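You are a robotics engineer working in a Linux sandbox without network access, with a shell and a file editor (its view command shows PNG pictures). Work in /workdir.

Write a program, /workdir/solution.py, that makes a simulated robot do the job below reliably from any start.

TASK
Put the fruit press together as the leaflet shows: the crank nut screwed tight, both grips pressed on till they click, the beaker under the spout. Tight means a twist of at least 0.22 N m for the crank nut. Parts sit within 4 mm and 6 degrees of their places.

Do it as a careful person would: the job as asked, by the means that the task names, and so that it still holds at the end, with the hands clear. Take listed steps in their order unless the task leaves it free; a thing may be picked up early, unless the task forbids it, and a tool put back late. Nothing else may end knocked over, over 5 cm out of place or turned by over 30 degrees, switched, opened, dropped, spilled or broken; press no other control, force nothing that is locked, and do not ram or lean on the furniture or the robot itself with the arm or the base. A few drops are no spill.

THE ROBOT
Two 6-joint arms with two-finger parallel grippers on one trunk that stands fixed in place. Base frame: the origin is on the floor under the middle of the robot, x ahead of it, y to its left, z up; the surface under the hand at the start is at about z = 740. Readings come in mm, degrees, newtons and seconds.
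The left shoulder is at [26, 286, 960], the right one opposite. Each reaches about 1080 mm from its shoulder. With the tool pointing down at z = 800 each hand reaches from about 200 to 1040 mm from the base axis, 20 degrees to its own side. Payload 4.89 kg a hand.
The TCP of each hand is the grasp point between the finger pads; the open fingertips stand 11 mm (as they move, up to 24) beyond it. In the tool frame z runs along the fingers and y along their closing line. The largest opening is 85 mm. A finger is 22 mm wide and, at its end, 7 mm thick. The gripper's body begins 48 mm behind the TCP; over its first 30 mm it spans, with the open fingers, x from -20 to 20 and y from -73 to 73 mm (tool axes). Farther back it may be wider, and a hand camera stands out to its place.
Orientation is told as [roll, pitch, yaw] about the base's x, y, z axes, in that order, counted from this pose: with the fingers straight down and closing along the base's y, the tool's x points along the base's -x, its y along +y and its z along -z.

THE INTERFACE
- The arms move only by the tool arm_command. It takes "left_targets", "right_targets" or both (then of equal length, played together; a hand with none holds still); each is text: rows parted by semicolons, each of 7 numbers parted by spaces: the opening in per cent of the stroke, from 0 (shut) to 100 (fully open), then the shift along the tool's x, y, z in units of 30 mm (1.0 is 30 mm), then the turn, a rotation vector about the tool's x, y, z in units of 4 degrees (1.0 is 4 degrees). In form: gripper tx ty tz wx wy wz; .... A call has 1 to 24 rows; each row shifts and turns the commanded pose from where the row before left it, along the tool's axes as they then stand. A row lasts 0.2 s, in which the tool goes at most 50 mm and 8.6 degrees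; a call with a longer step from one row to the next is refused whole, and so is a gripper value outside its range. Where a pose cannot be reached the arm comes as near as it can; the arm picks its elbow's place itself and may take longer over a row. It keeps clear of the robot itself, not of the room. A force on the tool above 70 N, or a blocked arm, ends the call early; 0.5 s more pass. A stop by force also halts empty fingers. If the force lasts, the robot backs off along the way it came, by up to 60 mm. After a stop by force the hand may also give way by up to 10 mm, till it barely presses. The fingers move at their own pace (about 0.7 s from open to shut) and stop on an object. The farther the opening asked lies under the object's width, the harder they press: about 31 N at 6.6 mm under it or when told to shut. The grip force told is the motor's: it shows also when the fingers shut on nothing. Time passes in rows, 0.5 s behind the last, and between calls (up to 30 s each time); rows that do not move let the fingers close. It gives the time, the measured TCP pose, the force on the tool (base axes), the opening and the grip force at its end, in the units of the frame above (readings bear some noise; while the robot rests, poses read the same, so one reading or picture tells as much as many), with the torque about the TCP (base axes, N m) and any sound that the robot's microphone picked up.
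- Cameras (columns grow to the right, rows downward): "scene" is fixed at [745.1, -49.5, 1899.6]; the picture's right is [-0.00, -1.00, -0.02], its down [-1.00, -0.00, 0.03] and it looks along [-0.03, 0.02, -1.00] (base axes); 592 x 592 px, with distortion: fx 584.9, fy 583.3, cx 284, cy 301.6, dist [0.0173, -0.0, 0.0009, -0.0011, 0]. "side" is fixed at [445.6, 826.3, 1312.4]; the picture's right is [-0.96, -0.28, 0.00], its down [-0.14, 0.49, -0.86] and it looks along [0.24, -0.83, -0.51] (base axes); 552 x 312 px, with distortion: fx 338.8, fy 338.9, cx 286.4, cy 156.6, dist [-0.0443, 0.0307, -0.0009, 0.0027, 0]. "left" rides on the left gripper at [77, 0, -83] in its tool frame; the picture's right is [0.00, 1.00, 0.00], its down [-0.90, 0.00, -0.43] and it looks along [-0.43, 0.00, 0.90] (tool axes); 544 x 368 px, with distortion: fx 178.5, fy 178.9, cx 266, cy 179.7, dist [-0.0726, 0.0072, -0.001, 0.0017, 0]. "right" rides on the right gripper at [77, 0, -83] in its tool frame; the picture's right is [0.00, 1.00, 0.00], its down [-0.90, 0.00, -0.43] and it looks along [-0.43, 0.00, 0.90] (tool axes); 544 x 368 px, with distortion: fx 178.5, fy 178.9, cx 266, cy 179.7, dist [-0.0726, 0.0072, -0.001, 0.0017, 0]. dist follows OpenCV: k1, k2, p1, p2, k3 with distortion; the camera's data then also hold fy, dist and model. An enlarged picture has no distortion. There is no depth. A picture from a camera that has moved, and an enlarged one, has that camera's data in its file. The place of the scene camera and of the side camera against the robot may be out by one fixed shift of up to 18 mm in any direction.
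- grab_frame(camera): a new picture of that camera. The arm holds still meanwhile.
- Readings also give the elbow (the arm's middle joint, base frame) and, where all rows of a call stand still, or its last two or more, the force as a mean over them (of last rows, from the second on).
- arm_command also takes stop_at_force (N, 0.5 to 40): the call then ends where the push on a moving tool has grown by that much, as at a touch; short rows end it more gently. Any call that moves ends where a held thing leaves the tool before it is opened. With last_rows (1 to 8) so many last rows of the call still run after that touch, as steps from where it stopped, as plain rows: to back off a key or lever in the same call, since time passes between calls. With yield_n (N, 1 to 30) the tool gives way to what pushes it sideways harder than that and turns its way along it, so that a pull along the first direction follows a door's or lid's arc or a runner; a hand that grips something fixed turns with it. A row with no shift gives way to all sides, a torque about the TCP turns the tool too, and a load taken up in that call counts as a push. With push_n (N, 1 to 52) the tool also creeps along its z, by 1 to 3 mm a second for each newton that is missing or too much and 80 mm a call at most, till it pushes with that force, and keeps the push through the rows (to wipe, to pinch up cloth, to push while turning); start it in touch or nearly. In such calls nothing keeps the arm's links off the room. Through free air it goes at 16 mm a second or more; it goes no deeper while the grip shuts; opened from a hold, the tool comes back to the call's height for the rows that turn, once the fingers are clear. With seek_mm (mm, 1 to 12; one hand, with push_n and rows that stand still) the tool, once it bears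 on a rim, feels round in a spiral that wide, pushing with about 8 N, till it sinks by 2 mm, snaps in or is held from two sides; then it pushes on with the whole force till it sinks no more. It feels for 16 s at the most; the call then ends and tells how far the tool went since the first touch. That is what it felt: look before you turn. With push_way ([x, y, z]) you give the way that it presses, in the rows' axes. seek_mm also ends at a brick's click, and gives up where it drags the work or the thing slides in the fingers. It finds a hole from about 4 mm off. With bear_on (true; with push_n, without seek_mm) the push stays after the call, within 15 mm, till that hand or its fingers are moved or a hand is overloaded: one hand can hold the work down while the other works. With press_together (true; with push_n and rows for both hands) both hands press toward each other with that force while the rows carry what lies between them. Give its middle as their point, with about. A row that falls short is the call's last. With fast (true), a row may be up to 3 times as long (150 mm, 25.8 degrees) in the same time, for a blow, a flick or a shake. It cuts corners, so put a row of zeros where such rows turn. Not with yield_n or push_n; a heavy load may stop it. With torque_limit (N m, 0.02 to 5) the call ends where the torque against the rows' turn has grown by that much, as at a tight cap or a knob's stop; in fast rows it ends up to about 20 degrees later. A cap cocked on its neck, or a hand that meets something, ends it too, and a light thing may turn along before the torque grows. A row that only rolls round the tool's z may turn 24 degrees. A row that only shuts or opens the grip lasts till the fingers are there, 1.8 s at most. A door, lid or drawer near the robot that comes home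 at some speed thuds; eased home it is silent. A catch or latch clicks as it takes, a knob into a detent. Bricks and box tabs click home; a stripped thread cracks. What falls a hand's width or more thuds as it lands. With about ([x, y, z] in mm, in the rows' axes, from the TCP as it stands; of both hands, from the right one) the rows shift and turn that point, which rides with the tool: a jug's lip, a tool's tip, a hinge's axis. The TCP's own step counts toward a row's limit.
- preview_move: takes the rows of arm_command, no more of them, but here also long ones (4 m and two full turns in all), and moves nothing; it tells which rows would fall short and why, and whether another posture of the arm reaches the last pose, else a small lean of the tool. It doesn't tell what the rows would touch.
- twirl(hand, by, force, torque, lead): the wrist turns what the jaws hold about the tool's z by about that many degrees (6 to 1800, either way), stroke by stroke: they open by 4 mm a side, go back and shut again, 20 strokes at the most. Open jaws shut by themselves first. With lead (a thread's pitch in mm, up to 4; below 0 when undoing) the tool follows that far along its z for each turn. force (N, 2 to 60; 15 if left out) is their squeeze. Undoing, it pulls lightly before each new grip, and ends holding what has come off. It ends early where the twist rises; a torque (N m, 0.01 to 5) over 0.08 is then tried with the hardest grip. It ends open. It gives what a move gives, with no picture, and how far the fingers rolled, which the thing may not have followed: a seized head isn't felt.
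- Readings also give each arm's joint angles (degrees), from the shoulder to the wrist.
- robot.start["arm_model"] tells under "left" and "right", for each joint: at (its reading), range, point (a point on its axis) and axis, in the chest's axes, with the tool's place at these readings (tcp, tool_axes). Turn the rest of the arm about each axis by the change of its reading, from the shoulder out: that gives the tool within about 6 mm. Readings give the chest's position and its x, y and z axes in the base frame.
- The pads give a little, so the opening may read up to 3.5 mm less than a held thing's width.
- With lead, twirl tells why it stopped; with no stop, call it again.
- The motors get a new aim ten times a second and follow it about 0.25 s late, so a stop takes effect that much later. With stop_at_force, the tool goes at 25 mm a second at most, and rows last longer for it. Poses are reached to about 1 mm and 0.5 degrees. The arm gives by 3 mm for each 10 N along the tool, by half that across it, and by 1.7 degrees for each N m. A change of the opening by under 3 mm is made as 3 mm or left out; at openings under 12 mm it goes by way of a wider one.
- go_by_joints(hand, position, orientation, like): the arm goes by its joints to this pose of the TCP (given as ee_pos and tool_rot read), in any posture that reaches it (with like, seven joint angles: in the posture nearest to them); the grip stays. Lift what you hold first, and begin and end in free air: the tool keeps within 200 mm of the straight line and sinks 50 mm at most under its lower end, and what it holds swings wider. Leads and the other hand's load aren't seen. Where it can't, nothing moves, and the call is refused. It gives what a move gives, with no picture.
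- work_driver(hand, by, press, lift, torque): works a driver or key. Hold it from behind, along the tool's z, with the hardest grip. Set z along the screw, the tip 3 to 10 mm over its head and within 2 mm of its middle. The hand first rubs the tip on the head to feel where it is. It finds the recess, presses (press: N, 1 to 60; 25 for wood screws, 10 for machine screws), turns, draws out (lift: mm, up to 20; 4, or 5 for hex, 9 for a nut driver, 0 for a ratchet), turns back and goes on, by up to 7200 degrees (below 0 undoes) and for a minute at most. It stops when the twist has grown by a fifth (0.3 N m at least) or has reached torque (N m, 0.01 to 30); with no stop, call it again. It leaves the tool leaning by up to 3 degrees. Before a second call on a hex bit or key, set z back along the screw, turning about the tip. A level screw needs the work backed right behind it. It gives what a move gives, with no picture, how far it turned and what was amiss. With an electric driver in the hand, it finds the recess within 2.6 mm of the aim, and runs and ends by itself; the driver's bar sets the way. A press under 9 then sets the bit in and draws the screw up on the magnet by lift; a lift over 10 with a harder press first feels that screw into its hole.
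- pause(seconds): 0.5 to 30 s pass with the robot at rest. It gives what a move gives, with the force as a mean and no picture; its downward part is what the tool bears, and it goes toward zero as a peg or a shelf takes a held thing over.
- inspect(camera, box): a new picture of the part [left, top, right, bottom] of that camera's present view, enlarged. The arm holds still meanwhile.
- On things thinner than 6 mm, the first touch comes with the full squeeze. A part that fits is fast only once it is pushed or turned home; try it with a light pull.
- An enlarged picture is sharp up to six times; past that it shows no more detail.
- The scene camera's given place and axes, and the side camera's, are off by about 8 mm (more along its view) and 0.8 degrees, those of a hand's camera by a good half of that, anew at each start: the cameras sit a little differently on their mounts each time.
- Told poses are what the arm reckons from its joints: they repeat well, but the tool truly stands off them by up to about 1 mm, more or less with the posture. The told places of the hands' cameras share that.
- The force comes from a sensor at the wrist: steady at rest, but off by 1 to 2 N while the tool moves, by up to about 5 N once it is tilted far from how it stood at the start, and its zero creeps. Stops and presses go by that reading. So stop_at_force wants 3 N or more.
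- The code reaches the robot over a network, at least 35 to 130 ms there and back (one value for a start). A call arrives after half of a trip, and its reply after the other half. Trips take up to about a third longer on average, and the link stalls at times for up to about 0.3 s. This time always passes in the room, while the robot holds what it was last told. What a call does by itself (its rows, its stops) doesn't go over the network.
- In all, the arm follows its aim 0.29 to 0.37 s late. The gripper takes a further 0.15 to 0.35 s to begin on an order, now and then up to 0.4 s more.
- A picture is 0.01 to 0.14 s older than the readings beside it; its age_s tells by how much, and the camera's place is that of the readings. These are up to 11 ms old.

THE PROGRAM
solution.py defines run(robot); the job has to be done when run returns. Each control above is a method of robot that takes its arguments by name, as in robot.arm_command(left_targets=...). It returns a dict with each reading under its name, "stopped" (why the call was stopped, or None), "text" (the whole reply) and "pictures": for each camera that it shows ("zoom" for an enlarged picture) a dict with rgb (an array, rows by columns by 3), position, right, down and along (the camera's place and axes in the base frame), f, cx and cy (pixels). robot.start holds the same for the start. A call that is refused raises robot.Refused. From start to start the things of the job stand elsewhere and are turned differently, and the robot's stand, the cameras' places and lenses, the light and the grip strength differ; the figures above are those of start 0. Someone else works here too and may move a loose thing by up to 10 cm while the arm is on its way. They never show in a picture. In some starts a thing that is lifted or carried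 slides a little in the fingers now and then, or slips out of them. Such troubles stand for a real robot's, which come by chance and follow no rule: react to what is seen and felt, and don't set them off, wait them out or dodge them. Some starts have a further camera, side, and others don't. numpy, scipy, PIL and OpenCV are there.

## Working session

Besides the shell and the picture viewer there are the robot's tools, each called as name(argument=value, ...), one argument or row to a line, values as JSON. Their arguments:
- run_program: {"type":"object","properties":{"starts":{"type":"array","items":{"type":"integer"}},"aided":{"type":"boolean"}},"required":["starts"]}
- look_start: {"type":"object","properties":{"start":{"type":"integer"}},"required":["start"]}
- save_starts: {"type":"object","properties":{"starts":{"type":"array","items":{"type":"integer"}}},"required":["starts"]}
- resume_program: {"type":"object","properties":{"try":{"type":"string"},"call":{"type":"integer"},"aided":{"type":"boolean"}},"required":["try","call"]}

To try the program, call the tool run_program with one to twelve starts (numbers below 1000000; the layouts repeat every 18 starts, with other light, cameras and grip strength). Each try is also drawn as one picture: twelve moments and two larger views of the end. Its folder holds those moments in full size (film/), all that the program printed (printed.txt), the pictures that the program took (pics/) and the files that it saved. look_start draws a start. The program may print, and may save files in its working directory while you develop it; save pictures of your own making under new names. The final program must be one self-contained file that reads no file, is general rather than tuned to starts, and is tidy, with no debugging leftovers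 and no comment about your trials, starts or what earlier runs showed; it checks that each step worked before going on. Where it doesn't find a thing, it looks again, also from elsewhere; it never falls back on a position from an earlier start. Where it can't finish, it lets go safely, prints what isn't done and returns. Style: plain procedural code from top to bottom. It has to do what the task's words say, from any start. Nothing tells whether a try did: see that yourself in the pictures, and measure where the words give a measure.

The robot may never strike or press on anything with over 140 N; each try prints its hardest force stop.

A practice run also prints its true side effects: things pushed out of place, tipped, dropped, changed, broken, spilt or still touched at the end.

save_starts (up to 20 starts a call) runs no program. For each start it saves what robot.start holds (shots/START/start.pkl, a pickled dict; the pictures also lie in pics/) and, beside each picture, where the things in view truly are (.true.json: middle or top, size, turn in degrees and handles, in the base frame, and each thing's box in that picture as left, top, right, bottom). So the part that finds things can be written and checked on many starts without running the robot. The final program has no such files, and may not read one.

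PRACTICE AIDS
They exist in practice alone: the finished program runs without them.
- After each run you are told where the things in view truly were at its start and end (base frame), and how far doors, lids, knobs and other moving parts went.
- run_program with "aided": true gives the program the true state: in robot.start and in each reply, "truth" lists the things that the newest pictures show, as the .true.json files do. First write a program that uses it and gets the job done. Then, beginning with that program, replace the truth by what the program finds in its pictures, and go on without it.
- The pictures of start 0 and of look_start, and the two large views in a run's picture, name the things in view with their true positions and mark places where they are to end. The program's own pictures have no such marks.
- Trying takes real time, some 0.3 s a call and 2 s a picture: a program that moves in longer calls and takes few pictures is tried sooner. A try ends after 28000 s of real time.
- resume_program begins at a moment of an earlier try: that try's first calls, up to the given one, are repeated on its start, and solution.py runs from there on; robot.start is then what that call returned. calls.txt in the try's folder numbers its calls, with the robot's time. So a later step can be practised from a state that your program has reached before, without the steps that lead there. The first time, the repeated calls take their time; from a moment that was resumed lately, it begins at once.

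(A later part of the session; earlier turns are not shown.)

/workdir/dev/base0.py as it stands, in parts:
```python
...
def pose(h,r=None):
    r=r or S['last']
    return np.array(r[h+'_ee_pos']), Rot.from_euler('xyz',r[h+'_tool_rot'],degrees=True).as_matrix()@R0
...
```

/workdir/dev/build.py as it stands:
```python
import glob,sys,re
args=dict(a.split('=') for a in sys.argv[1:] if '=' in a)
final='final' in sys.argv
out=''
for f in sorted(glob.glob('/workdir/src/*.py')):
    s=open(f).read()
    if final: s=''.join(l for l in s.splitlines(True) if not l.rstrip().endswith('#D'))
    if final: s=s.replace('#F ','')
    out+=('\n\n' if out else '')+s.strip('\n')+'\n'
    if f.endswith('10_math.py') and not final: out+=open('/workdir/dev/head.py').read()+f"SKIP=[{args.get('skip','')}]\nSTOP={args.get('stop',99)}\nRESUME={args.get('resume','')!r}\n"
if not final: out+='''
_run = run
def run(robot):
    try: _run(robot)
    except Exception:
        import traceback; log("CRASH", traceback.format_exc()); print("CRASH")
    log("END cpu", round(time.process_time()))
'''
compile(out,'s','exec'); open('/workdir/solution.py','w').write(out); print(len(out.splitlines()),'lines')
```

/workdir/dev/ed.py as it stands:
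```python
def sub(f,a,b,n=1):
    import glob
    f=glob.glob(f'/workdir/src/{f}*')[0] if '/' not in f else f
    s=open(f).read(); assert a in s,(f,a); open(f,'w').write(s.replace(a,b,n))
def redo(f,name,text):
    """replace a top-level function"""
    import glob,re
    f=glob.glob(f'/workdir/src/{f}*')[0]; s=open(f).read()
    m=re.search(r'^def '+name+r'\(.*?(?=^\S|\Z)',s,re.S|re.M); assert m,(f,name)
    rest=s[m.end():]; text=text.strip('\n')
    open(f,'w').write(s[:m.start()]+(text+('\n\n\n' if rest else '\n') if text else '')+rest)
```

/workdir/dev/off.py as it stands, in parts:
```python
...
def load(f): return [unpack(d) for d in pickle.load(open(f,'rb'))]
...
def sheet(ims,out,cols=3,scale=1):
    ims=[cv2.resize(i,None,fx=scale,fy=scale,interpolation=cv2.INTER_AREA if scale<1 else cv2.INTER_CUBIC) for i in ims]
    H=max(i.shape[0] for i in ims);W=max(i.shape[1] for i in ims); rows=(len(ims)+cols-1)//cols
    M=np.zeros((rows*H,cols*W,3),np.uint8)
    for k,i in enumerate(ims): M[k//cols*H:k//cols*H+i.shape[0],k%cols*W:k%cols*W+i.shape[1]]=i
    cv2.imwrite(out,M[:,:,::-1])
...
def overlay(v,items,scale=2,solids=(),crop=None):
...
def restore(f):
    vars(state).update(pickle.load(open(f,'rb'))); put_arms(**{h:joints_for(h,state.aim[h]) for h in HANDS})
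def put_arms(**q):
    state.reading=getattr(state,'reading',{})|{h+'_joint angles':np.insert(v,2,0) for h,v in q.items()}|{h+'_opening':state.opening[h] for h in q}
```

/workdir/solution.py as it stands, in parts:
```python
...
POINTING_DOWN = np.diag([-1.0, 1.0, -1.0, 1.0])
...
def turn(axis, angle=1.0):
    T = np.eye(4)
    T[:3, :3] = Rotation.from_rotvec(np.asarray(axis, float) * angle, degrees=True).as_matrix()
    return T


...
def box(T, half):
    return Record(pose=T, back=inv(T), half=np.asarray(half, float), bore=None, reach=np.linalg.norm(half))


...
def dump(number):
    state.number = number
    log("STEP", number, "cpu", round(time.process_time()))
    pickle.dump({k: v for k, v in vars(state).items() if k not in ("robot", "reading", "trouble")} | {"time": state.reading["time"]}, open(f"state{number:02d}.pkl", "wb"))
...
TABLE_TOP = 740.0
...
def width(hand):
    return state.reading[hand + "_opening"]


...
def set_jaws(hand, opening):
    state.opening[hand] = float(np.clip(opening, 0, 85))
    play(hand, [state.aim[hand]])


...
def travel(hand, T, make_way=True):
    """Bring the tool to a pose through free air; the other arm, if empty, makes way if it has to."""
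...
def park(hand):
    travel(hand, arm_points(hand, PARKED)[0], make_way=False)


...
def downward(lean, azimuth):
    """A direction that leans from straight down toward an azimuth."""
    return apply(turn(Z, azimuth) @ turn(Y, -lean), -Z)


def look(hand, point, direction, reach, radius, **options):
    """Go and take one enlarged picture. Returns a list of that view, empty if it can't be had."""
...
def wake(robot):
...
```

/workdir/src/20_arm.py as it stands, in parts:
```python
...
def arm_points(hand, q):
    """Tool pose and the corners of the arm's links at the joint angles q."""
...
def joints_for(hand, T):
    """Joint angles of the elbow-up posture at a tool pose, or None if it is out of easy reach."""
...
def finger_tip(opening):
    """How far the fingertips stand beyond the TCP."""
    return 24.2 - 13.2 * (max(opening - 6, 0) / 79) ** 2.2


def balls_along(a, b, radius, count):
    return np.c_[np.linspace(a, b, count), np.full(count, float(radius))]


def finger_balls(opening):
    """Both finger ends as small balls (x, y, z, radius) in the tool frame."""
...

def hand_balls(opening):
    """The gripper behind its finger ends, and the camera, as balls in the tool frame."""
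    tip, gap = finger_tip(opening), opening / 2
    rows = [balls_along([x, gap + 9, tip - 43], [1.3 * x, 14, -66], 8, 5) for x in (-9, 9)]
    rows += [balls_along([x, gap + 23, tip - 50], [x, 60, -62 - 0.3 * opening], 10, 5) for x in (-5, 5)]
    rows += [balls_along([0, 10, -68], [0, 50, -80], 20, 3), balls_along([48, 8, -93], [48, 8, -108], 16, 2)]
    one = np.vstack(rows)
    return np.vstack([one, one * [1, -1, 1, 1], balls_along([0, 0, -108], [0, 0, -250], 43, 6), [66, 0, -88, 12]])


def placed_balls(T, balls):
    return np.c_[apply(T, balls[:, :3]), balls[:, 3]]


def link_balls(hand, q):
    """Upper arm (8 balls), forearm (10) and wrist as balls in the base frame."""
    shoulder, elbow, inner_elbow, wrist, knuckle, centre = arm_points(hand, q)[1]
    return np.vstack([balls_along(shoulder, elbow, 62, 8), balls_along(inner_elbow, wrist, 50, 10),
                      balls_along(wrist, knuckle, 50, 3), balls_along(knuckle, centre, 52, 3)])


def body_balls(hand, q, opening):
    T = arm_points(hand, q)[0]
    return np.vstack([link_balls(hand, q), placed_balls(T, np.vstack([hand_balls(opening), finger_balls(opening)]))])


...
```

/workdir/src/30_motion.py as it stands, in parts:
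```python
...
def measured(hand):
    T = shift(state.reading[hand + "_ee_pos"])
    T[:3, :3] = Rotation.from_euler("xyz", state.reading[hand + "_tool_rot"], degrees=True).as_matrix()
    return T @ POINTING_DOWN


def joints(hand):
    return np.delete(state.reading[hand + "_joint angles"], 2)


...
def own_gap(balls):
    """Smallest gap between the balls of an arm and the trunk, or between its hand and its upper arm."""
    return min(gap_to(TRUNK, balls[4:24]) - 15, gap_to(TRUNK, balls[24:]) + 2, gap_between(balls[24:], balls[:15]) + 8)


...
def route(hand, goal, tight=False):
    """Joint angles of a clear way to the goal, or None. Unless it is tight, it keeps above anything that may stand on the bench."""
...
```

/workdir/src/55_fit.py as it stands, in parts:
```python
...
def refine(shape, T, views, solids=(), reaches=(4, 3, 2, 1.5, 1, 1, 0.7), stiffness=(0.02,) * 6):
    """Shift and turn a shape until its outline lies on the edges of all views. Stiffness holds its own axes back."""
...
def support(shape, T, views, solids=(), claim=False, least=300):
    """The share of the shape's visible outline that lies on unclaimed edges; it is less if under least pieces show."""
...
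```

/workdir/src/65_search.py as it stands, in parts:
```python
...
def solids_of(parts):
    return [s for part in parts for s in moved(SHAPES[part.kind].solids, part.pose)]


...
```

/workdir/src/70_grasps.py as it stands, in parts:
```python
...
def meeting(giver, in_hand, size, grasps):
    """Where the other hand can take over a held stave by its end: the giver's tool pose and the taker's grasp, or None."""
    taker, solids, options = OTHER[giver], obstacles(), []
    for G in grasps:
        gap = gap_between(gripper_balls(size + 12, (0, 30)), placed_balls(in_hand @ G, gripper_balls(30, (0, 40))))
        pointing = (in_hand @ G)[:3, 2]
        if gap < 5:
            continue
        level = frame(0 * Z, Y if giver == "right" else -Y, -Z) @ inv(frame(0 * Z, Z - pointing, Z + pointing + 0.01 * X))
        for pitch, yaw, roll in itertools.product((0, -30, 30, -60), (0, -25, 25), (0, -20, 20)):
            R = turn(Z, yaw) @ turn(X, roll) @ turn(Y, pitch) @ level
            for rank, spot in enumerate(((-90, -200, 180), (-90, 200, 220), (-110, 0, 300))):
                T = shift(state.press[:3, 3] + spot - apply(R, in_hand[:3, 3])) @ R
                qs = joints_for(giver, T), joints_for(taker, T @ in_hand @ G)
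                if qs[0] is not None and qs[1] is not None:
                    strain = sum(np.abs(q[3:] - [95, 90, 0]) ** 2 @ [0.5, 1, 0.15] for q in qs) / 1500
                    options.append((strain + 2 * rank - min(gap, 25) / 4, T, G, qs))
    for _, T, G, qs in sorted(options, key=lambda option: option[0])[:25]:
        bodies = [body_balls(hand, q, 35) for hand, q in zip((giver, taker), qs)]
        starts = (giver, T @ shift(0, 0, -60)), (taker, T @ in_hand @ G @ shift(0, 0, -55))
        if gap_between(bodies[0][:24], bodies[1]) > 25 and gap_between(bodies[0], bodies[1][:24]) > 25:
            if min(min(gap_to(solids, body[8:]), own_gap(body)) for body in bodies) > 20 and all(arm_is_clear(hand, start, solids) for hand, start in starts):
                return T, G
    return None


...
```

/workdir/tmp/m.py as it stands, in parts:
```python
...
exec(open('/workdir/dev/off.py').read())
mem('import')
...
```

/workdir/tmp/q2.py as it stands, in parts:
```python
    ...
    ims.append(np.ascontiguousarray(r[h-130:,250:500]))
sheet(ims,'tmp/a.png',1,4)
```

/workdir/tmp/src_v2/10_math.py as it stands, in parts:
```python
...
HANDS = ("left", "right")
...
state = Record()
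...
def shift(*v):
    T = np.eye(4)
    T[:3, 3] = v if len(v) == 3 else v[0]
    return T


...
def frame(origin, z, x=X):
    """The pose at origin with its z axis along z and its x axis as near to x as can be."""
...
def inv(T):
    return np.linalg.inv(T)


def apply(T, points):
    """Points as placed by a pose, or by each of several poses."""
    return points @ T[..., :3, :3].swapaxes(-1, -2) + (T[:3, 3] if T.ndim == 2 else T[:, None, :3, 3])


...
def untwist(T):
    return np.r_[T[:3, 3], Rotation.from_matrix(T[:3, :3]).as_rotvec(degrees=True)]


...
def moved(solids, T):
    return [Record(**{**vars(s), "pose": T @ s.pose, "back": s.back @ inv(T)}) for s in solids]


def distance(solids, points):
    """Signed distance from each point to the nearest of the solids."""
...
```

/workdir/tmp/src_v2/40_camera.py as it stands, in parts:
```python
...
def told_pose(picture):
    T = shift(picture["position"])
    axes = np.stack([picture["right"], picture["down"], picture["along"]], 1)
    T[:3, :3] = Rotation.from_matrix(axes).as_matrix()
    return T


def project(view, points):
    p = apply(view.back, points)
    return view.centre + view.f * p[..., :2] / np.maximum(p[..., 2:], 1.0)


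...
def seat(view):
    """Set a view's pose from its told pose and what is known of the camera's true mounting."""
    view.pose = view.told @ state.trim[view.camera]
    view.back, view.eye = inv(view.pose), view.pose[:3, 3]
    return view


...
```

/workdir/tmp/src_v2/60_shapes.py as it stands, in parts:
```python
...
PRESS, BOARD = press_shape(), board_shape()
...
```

```bash
cd /workdir; export OMP_NUM_THREADS=1; cat >> dev/off.py <<'E'
def run_views(d):
    """the zoom pictures of a try by call number (files are numbered in their own way)"""
    calls=[int(l.split()[0]) for l in open(d+'/calls.txt') if l.split() and l.split()[-1]=='inspect']
    files=sorted(glob.glob(d+'/pics/*_zoom.json'),key=lambda f:int(f.split('/')[-1].split('_')[0]))
    return dict(zip(calls,files))
def view_of(f,camera):
    j=json.load(open(f)); rgb=cv2.imread(f[:-4]+'png')[:,:,::-1].copy()
    return seat(Record(camera=camera,told=told_pose(j),f=j['f'],centre=np.array([j['cx'],j['cy']]),rgb=rgb,body=np.zeros((0,4)),scale=1.5))
def tool_of(f,hand): return told_pose(json.load(open(f)))@inv(state.mount[hand])
E
cat > tmp/q.py <<'E'
exec(open('/workdir/dev/off.py').read())
d='runs/013_start30'; restore(d+'/state19.pkl'); F=run_views(d)
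print(open(d+'/calls.txt').read().split('\n')[736:760])
ims=[]
for c,cam in ((738,'right'),(740,'left'),(741,'left'),(742,'left'),(743,'left'),(744,'left'),(749,'left'),(753,'left'),(755,'left'),(756,'left'),(757,'right'),(758,'right')):
    if c not in F: continue
    v=view_of(F[c],cam); print(c,tool_of(F[c],cam)[:3,3]-state.press[:3,3],tool_of(F[c],cam)[:3,2])
    im=overlay(v,[(PRESS,state.press),(BOARD,state.board)],1); cv2.putText(im,str(c),(5,20),0,.7,(255,255,255),2); ims.append(im)
sheet(ims,'tmp/a.png',3,.9)
print({h:(state.aim[h][:3,3]-state.press[:3,3],state.aim[h][:3,2]) for h in HANDS})
E
python tmp/q.py
```

```text
['737 1750.9 s inspect', '738 1751.3 s inspect', '739 1758.7 s arm_command', '740 1759.0 s inspect', '741 1763.5 s arm_command', '742 1763.9 s inspect', '743 1767.2 s arm_command', '744 1767.5 s inspect', '745 1774.0 s arm_command', '746 1775.2 s arm_command', '747 1780.3 s arm_command', '748 1783.5 s arm_command', '749 1783.8 s inspect', '750 1787.0 s arm_command', '751 1789.2 s arm_command', '752 1792.6 s arm_command', '753 1796.4 s arm_command', '754 1801.7 s arm_command', '755 1802.0 s inspect', '756 1802.4 s inspect', '757 1803.0 s inspect', '758 1803.4 s inspect', '759 1808.8 s arm_command', '760 1815.2 s arm_command']
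738 [  60.87 -108.6   265.39] [-0.4   0.81 -0.44]
740 [107.38 136.88 187.5 ] [-0.3   0.12 -0.95]
742 [ 69.25 213.11 194.16] [ 0.02 -0.22 -0.97]
744 [100.13 120.03 183.76] [-0.16  0.32 -0.94]
749 [ 41.6  161.7   85.41] [ 0.26  0.22 -0.94]
755 [-188.61    2.81   96.73] [ 0.29 -0.18 -0.94]
756 [-188.61    2.81   96.73] [ 0.29 -0.18 -0.94]
757 [-129.24 -125.77  166.53] [ 0.35  0.74 -0.57]
758 [-129.24 -125.77  166.53] [ 0.35  0.74 -0.57]
{'left': (array([-90.29,  -3.68, 285.57]), array([ 0.73, -0.1 , -0.68])), 'right': (array([  60.3 , -108.86,  264.7 ]), array([-0.39,  0.81, -0.44]))}
```

View /workdir/tmp/a.png

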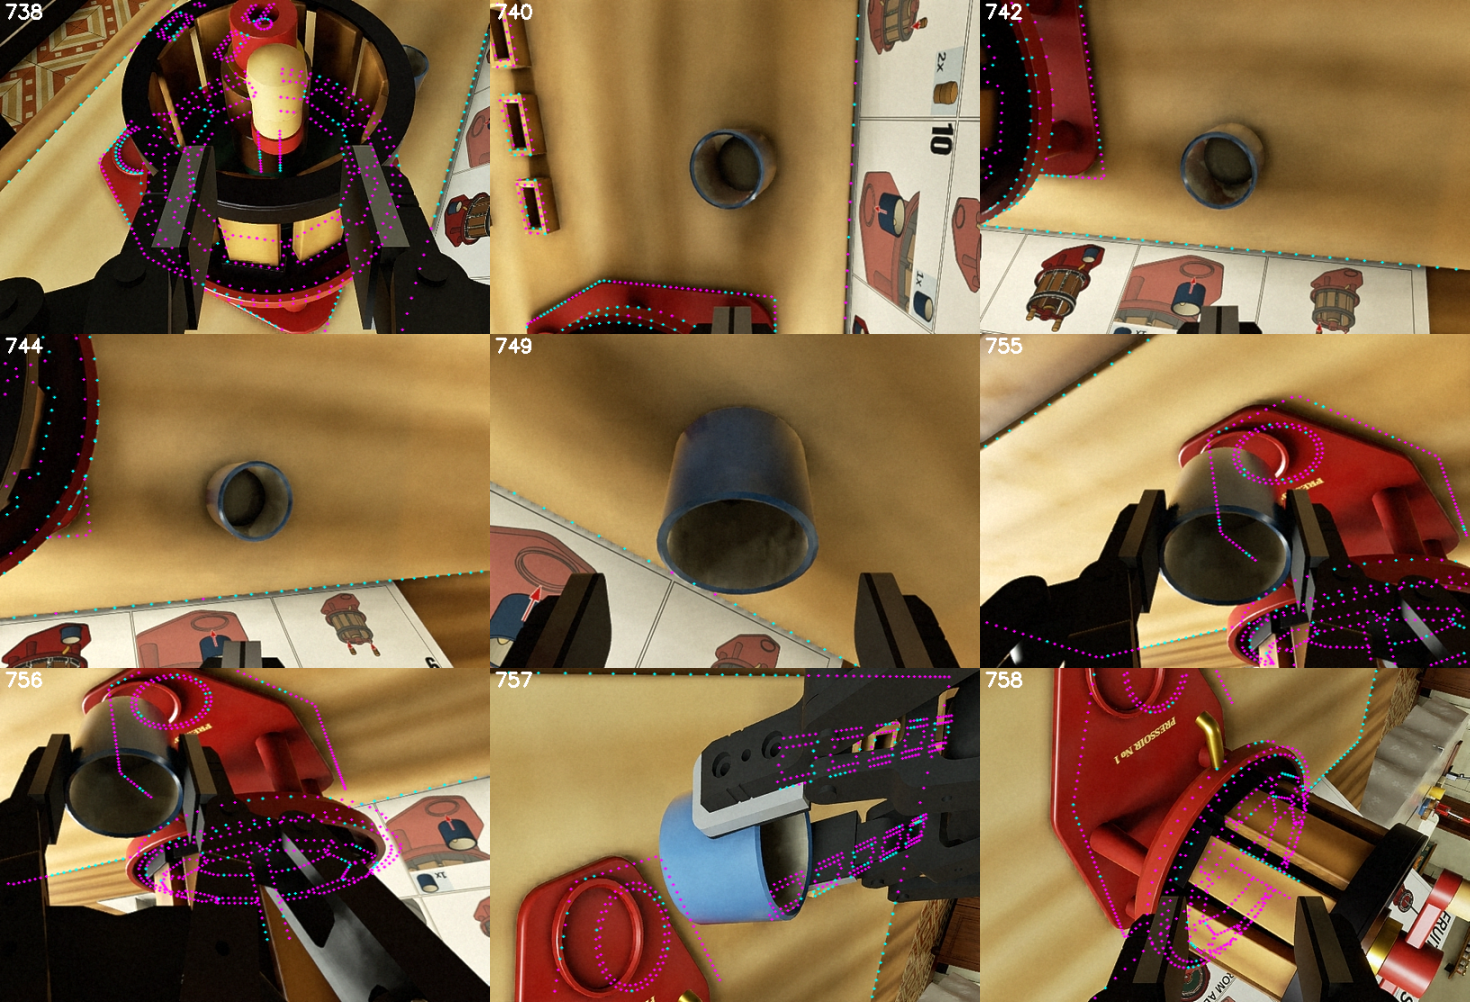

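```bash
cd /workdir; export OMP_NUM_THREADS=1; cat > tmp/q.py <<'E'
exec(open('/workdir/dev/off.py').read())
d='runs/013_start30'; restore(d+'/state19.pkl'); F=run_views(d)
for c in (740,742,744):
    v=view_of(F[c],'left'); S=solids_of(state.fitted)
    T=refine(PRESS,state.press,[v],S,reaches=(8,6,4,3,2,1.5,1),stiffness=(.1,.1,1e5,1e7,1e7,1)); print(c,untwist(inv(state.press)@T),support(PRESS,T,[v],S,least=0))
    T=refine(BOARD,state.board,[v],S,reaches=(8,6,4,3,2,1.5,1),stiffness=(.1,.1,1e5,1e7,1e7,1)); print('   board',untwist(inv(state.board)@T))
def report(hand,way):
    S=moved(PRESS.solids,state.press)+solids_of(state.fitted)
    out=[]
    for q in way:
        b=body_balls(hand,q,state.opening[hand]); g=distance(S,b[:,:3])-b[:,3]; k=g.argmin(); T=arm_points(hand,q)[0]
        out.append((round(g[k]),int(k),apply(inv(T),b[k,:3]).round().tolist(),(b[k,:3]-state.press[:3,3]).round().tolist()))
    print(len(way),min(out))
for c in (740,742,744,749):
    T=tool_of(F[c],'left')
    if c==749: T=T@shift(0,0,-55); state.opening['left']=59
    q=joints_for('left',T); way=route('left',q); print(c,way is None,q.round())
    way=way or route('left',q,True); report('left',[joints('left')]+way); put_arms(left=q)
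T=tool_of(F[749],'left')
report('left',[joints_for('left',T@shift(0,0,z)) for z in range(-55,46,5)])
report('left',[joints_for('left',shift(0,0,z)@T@shift(0,0,45)) for z in range(0,126,5)])
put_arms(left=joints_for('left',shift(0,0,125)@T@shift(0,0,45))); state.opening['left']=0
q=joints_for('left',tool_of(F[755],'left')); way=route('left',q) or route('left',q,True); report('left',way)
E
python tmp/q.py
```

```text
740 [ 0.38  0.02 -0.   -0.    0.    0.35] 0.48490233313308934
   board [-0.44 -0.08  0.    0.   -0.    0.27]
742 [-0.5   0.79 -0.   -0.   -0.    2.12] 0.48886704701384187
   board [-0.71  0.   -0.    0.    0.   -0.04]
744 [ 0.44 -0.17 -0.    0.   -0.   -0.7 ] 0.5388816417384344
   board [-0.83  0.   -0.    0.    0.   -0.09]
740 False [ 12.  35.  71.  88.  93. -80.]
24 (57, 95, [-10.0, 6.0, 24.0], [-66.0, 1.0, 276.0])
742 False [ -1.  15. 104. 120.  77.  -1.]
14 (81, 59, [-5.0, -23.0, -26.0], [93.0, 130.0, 218.0])
744 False [ 18.  34.  75.  94. 105.  22.]
6 (45, 67, [5.0, -51.0, -53.0], [104.0, 55.0, 218.0])
749 False [ 19.  19. 114. 143. 107.  59.]
13 (15, 80, [66.0, -0.0, -88.0], [-42.0, 89.0, 197.0])
21 (7, 72, [48.0, -8.0, -93.0], [-19.0, 98.0, 185.0])
26 (18, 73, [48.0, -8.0, -108.0], [-3.0, 112.0, 158.0])
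16 (12, 132, [-5.0, -6.0, 12.0], [-49.0, 64.0, 241.0])
```

```bash
cd /workdir; cp solution.py tmp/solution_013.py; cat >> solution.py <<'E'

def run(robot):
    wake(robot)
    state.trim=pickle.load(open('/workdir/runs/013_start30/state00.pkl','rb'))['trim']
    state.furniture=[box(shift(700, 0, TABLE_TOP), [500, 700, 230])]
    for h in HANDS: park(h)
    out=[]
    for yaw,opening in ((0,45),(90,45),(180,10),(45,85),(-90,85)):
        state.opening['left']=opening
        T=shift(520,120,1080)@turn(Z,yaw)@POINTING_DOWN
        try:
            travel('left',T); set_jaws('left',opening)
            for lean,az in ((85,90),(115,90),(60,90)):
                for v in look('right',apply(T,[20,0,-100]),downward(lean,az),330,160,rolls=range(-180,180,45)):
                    out.append(dict(vars(v),tool=state.aim['left'],opening=width('left'),q=joints('left')))
        except Setback as e: print(yaw,e)
    pickle.dump(out,open('hand.pkl','wb'))
E
```

```text
(no output)
```

run_program(
  starts=[30],
)

```text
start 30: the program ran to its end; ended at 77 s after 44 calls; force stops 0; side effects: none; picture: runs/014_start30/film.png
truly, at the start (base frame, mm): drain disc middle [595.0, -170.0, 762.0], turned -90.0 degrees; pressing plate middle [654.0, -329.0, 765.0], turned -10.0 degrees; packing block middle [497.0, -195.0, 770.0], turned 17.0 degrees; packing block middle [529.0, -276.0, 770.0], turned -179.0 degrees; thrust washer middle [517.0, -390.0, 757.0], turned 66.0 degrees; oak stave middle [397.0, 368.0, 757.0], turned -5.0 degrees; oak stave middle [509.0, 228.0, 757.0], turned -78.0 degrees; oak stave middle [540.0, 197.0, 807.0], turned 73.0 degrees; oak stave middle [574.0, 222.0, 774.0], turned 162.0 degrees; oak stave middle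 [373.0, -144.0, 757.0], turned -72.0 degrees; oak stave middle [408.0, 451.0, 807.0], turned 68.0 degrees; oak stave middle [454.0, 116.0, 761.0], turned 171.0 degrees; oak stave middle [570.0, 149.0, 757.0], turned 88.0 degrees; oak stave middle [394.0, 283.0, 807.0], turned 22.0 degrees; oak stave middle [350.0, -73.0, 757.0], turned 8.0 degrees; iron hoop middle [575.0, 360.0, 761.0], turned -90.0 degrees
truly, at the end (base frame, mm): drain disc middle [595.0, -170.0, 762.0], turned -90.0 degrees; pressing plate middle [654.0, -329.0, 765.0], turned -10.0 degrees; packing block middle [497.0, -195.0, 770.0], turned 17.0 degrees; packing block middle [529.0, -276.0, 770.0], turned -179.0 degrees; thrust washer middle [517.0, -390.0, 757.0], turned 66.0 degrees; oak stave middle [397.0, 368.0, 757.0], turned -5.0 degrees; oak stave middle [509.0, 228.0, 757.0], turned -78.0 degrees; oak stave middle [540.0, 197.0, 807.0], turned 73.0 degrees; oak stave middle [574.0, 222.0, 774.0], turned 162.0 degrees; oak stave middle [373.0, -144.0, 757.0], turned -72.0 degrees; oak stave middle [408.0, 451.0, 807.0], turned 68.0 degrees; oak stave middle [454.0, 116.0, 761.0], turned 171.0 degrees; oak stave middle [570.0, 149.0, 757.0], turned 88.0 degrees; oak stave middle [394.0, 283.0, 807.0], turned 22.0 degrees; oak stave middle [350.0, -73.0, 757.0], turned 8.0 degrees; iron hoop middle [575.0, 360.0, 761.0], turned -90.0 degrees
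```

```bash
cd /workdir; export OMP_NUM_THREADS=1; python dev/build.py; cat > dev/handview.py <<'E'
exec(open('/workdir/dev/off.py').read())
V=[Record(**d) for d in pickle.load(open('runs/014_start30/hand.pkl','rb'))]; print(len(V))
ims=[]
for k in map(int,sys.argv[1:]):
    v=V[k]; im=cv2.resize(v.rgb,None,fx=1.3,fy=1.3,interpolation=cv2.INTER_CUBIC); im=(255*(im/255)**.6).astype(np.uint8)
    B=np.vstack([link_balls('left',v.q)[18:],placed_balls(v.tool,np.vstack([hand_balls(v.opening),finger_balls(v.opening)]))])
    M=np.zeros(im.shape[:2],np.uint8)
    for b in B: cv2.circle(M,tuple(np.rint(project(v,b[:3])*1.3).astype(int)),int(b[3]*1.3*v.f/apply(v.back,b[:3])[2]),1,-1)
    cv2.drawContours(im,cv2.findContours(M,cv2.RETR_LIST,cv2.CHAIN_APPROX_NONE)[0],-1,(255,0,255),1)
    cv2.putText(im,str(k),(5,20),0,.7,(255,255,0),2); ims.append(im)
sheet(ims,'tmp/a.png',2)
E
python dev/handview.py 0 1 3 4 9 12
```

```text
2082 lines
15
```

View /workdir/tmp/a.png

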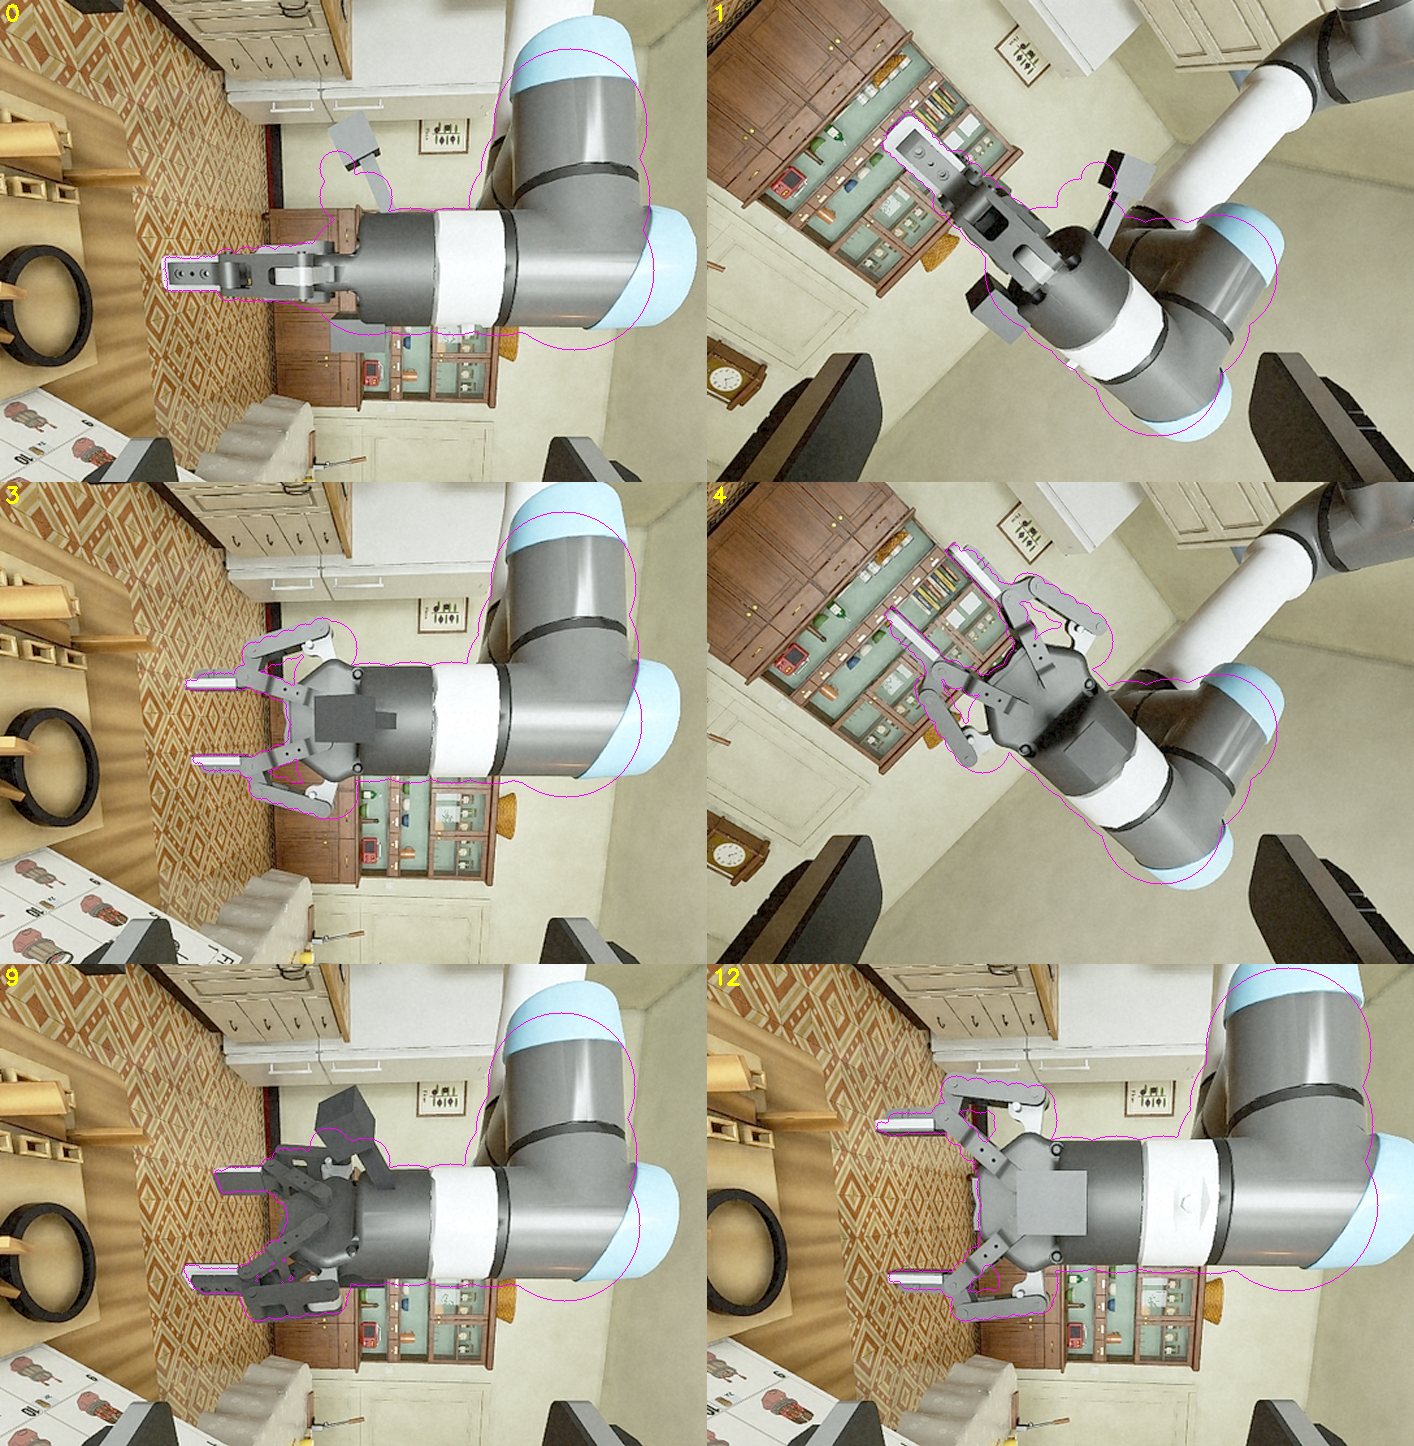

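```bash
cd /workdir; export OMP_NUM_THREADS=1; cat > tmp/e.py <<'E'
exec(open('/workdir/dev/ed.py').read())
redo('20','hand_balls','''
def hand_balls(opening):
    """The gripper behind its finger ends, with the camera and the box across from it, as balls in the tool frame."""
    tip, gap = finger_tip(opening), opening / 2
    rows = [balls_along([x, gap + 9, tip - 43], [1.3 * x, 14, -66], 8, 5) for x in (-9, 9)]
    rows += [balls_along([x, gap + 23, tip - 50], [x, 60, -62 - 0.3 * opening], 10, 5) for x in (-5, 5)]
    rows += [balls_along([0, 10, -68], [0, 50, -80], 20, 3), balls_along([-40, 9, -96], [-40, 9, -112], 18, 2)]
    one = np.vstack(rows)
    camera = np.vstack([balls_along([46, 0, -119], [63, 0, -112], 13, 2), [86, 0, -101, 26]])
    return np.vstack([one, one * [1, -1, 1, 1], balls_along([0, 0, -108], [0, 0, -282], 43, 7), camera])
''')
redo('20','link_balls','''
def link_balls(hand, q):
    """Upper arm (8 balls), forearm (10) and wrist (8) as balls in the base frame."""
    shoulder, elbow, inner_elbow, wrist, knuckle, centre = arm_points(hand, q)[1]
    return np.vstack([balls_along(shoulder, elbow, 62, 8), balls_along(inner_elbow, wrist, 50, 10),
                      balls_along(1.2 * wrist - 0.2 * knuckle, knuckle, 50, 4), balls_along(1.3 * knuckle - 0.3 * centre, centre, 50, 4)])
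''')
sub('30','balls[4:24]','balls[4:26]'); sub('30','balls[24:]','balls[26:]',9)
sub('70','bodies[0][:24]','bodies[0][:26]'); sub('70','bodies[1][:24]','bodies[1][:26]')
E
python tmp/e.py; grep -n "24" src/30* src/70* | cut -c1-140; python dev/handview.py 0 1 3 5 9 12;  python tmp/q.py | tail -7; cat > tmp/q2.py <<'E'
exec(open('/workdir/dev/off.py').read())
for i in range(18):
    s=pickle.load(open(f'shots/{i}/start.pkl','rb')); state.reading=s
    print(i,[(inv(measured(h))@told_pose(s['pictures'][h]))[:3,2:].T.round(2).tolist() for h in HANDS][0], s['pictures']['left']['rgb'].shape, s['pictures']['left']['f'], s['pictures']['scene']['rgb'].shape)
for i in (18,19,30): print({h:untwist(T) for h,T in pickle.load(open(f'runs/013_start{i}/state00.pkl','rb'))['trim'].items() if h in HANDS})
E
python tmp/q2.py
```

```text
src/30_motion.py:38:    for first in range(0, len(poses), 24):
src/30_motion.py:40:        for T in poses[first:first + 24]:
src/70_grasps.py:27:    return grasp([0, 0, 55 - depth], apply(turn(Y, lean), -Z), Y, 10, (24 - depth) / 8 + abs(lean) / 10)
src/70_grasps.py:37:    found = [end_grasp(lean, depth) for lean in (0, -15, 15, -35, 35) for depth in (24, 16)]
src/70_grasps.py:39:    for z, lean in itertools.product((0, 12, 24, 36, 46, 53), (0, -20, 20, -40, 40)):
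src/70_grasps.py:64:    "beaker": [round_grasp(45, 18, 20), round_grasp(45, 16, 35, 1), round_grasp(45, 24, 10, 2), round_grasp(45, 13, 50, 
src/70_grasps.py:66:TAKINGS = [[end_grasp(side * lean, 24).pose for side in (-1, 1) if lean or side > 0] for lean in (0, 15, 35)]
src/70_grasps.py:262:        room_at_end = np.max([np.minimum(gap(poses, fingers + along * X), 6) - abs(along) / 15 for along in (-36, -24, 
15
744 False [ 18.  34.  75.  94. 105.  22.]
6 (45, 69, [5.0, -51.0, -53.0], [104.0, 55.0, 218.0])
749 True [ 19.  19. 114. 143. 107.  59.]
23 (2, 85, [86.0, -0.0, -101.0], [-59.0, 73.0, 202.0])
21 (-9, 85, [86.0, 0.0, -101.0], [-53.0, 79.0, 179.0])
26 (-2, 85, [86.0, -0.0, -101.0], [-33.0, 95.0, 159.0])
16 (12, 137, [-5.0, -6.0, 12.0], [-49.0, 64.0, 241.0])
0 [[-0.43, 0.0, 0.9], [76.4, 0.1, -83.7]] (368, 544, 3) 178.5 (592, 592, 3)
1 [[-0.43, 0.0, 0.9], [76.5, 0.0, -83.6]] (368, 544, 3) 178.5 (592, 592, 3)
2 [[-0.43, -0.0, 0.9], [77.65, 0.3, -83.54]] (368, 544, 3) 178.5 (592, 592, 3)
3 [[-0.43, -0.0, 0.9], [77.4, -0.2, -83.7]] (368, 544, 3) 178.5 (592, 592, 3)
4 [[-0.43, -0.0, 0.9], [75.9, 0.5, -81.7]] (368, 544, 3) 178.5 (592, 592, 3)
5 [[-0.43, 0.0, 0.9], [77.1, 0.1, -83.7]] (368, 544, 3) 178.5 (592, 592, 3)
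6 [[-0.43, 0.0, 0.9], [76.7, -0.33, -83.6]] (368, 544, 3) 178.5 (592, 592, 3)
7 [[-0.43, 0.0, 0.9], [77.25, -0.04, -83.53]] (368, 544, 3) 178.5 (592, 592, 3)
8 [[-0.43, 0.0, 0.9], [77.0, -0.4, -83.7]] (368, 544, 3) 178.5 (592, 592, 3)
9 [[-0.43, -0.0, 0.9], [76.7, -0.2, -83.5]] (368, 544, 3) 178.5 (592, 592, 3)
10 [[-0.43, -0.0, 0.9], [77.2, 0.4, -83.6]] (368, 544, 3) 178.5 (592, 592, 3)
11 [[-0.43, -0.0, 0.9], [77.25, 0.4, -83.43]] (368, 544, 3) 178.5 (592, 592, 3)
12 [[-0.43, -0.0, 0.9], [76.6, 0.17, -83.3]] (368, 544, 3) 178.5 (592, 592, 3)
13 [[-0.43, 0.0, 0.9], [76.6, 0.2, -83.5]] (368, 544, 3) 178.5 (592, 592, 3)
14 [[-0.43, -0.0, 0.9], [76.91, 0.31, -83.77]] (368, 544, 3) 178.5 (592, 592, 3)
15 [[-0.43, 0.0, 0.9], [76.4, -0.1, -83.5]] (368, 544, 3) 178.5 (592, 592, 3)
16 [[-0.43, -0.0, 0.9], [77.2, -0.6, -83.4]] (368, 544, 3) 178.5 (592, 592, 3)
17 [[-0.43, 0.0, 0.9], [76.45, 0.4, -83.73]] (368, 544, 3) 178.5 (592, 592, 3)
{'right': array([-0.13, -2.03, -2.13,  0.14,  0.37,  0.39]), 'left': array([-0.75,  0.57,  7.91, -0.2 ,  0.25,  0.06])}
{'right': array([-1.42,  2.25, -0.7 , -0.31,  0.02,  0.18]), 'left': array([ 0.6 ,  1.07,  2.48, -0.22,  0.29,  0.21])}
{'right': array([-0.31,  2.28,  9.28, -0.29, -0.07,  0.15]), 'left': array([  2.5 ,  -0.47, -13.72,   0.06,  -0.01,   0.16])}
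```

View /workdir/tmp/a.png

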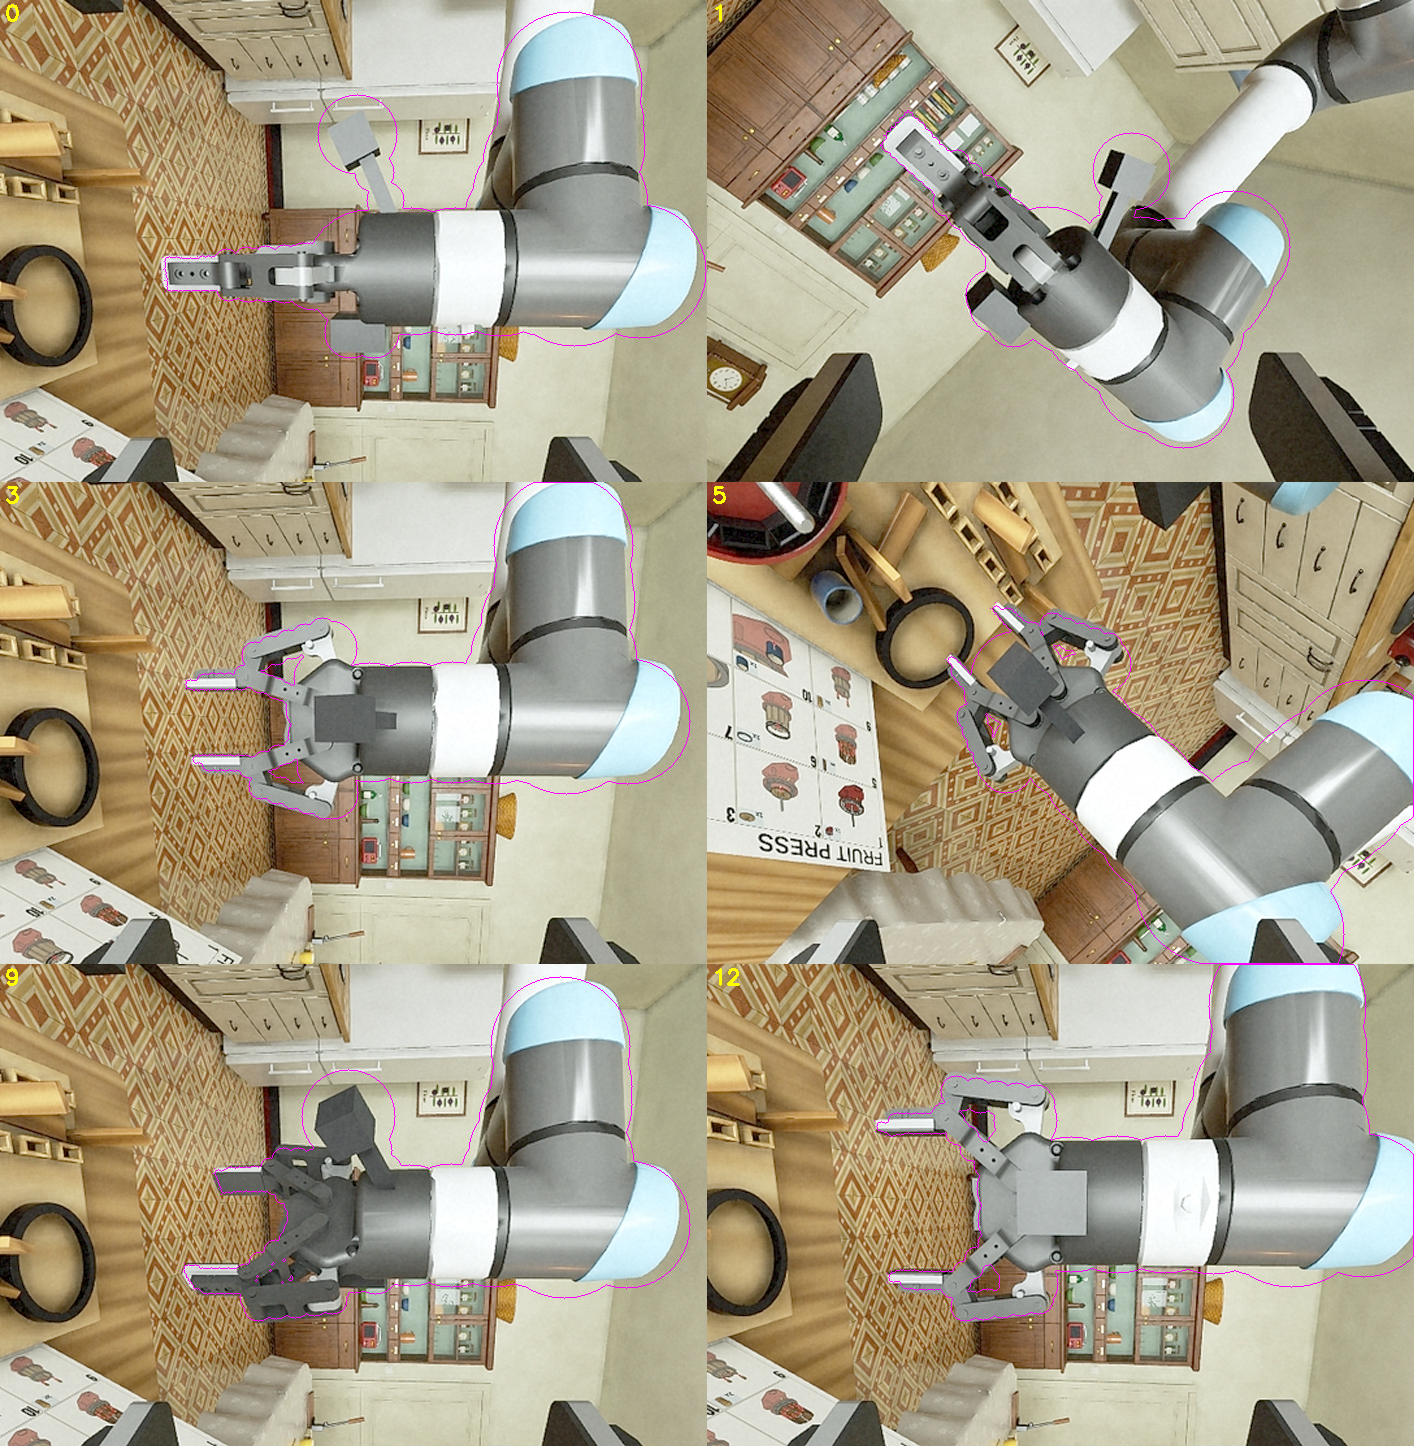

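```bash
cd /workdir; export OMP_NUM_THREADS=1; cat > tmp/q3.py <<'E'
exec(open('/workdir/dev/off.py').read())
d='runs/013_start19'; restore(d+'/state19.pkl'); F=run_views(d)
print(open(d+'/calls.txt').read().split('\n')[722:742])
def report(hand,way):
    S=moved(PRESS.solids,state.press)+solids_of(state.fitted)
    out=[]
    for q in way:
        b=body_balls(hand,q,state.opening[hand]); g=distance(S,b[:,:3])-b[:,3]; k=g.argmin(); T=arm_points(hand,q)[0]
        out.append((round(g[k]),int(k),apply(inv(T),b[k,:3]).round().tolist(),(b[k,:3]-state.press[:3,3]).round().tolist()))
    print(len(way),[o[0] for o in out],min(out))
A=tool_of(F[732],'right'); B=shift(0,0,-15)@tool_of(F[741],'right')
print(A[:3,3]-state.press[:3,3],A[:3,2],B[:3,3]-state.press[:3,3],state.fitted[-1].pose[:3,3]-state.press[:3,3])
put_arms(right=joints_for('right',A)); q=joints_for('right',B)
way=route('right',q); report('right',way)
ims=[]
for c,cam in ((730,'left'),(739,'left'),(741,'right'),(732,'right')):
    ims.append((255*(view_of(F[c],cam).rgb/255)**.7).astype(np.uint8))
sheet(ims,'tmp/a.png',2,1.3)
E
python tmp/q3.py; cat >> solution.py <<'E'

def run(robot):
    wake(robot)
    state.trim=pickle.load(open('/workdir/runs/013_start18/state00.pkl','rb'))['trim']
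    state.furniture=[box(shift(700, 0, TABLE_TOP), [500, 700, 230])]
    for h in HANDS: park(h)
    out=[]
    state.opening['left']=45
    T=shift(520,120,1080)@POINTING_DOWN
    travel('left',T)
    for v in look('right',apply(T,[20,0,-100]),downward(85,90),330,160,rolls=range(-180,180,45)):
        out.append(dict(vars(v),tool=state.aim['left'],opening=width('left'),q=joints('left')))
    pickle.dump(out,open('hand.pkl','wb'))
E
```

```text
['723 1742.6 s inspect', '724 1744.3 s arm_command', '725 1745.8 s arm_command', '726 1748.1 s arm_command', '727 1749.7 s arm_command', '728 1751.5 s arm_command', '729 1751.9 s inspect', '730 1752.5 s inspect', '731 1753.2 s inspect', '732 1753.7 s inspect', '733 1758.9 s arm_command', '734 1760.1 s arm_command', '735 1762.0 s arm_command', '736 1764.1 s arm_command', '737 1766.1 s arm_command', '738 1766.5 s inspect', '739 1767.0 s inspect', '740 1767.7 s inspect', '741 1768.2 s inspect', '742 1776.0 s arm_command']
[ 50.22 -99.93 284.22] [-0.3   0.66 -0.69] [ 26.98 -44.66 292.96] [ 26.27 -44.85 208.  ]
15 [63, 89, 80, 73, 68, 64, 61, 60, 60, 62, 66, 71, 77, 50, 22] (22, 89, [4.0, 4.0, 21.0], [23.0, -41.0, 272.0])
```

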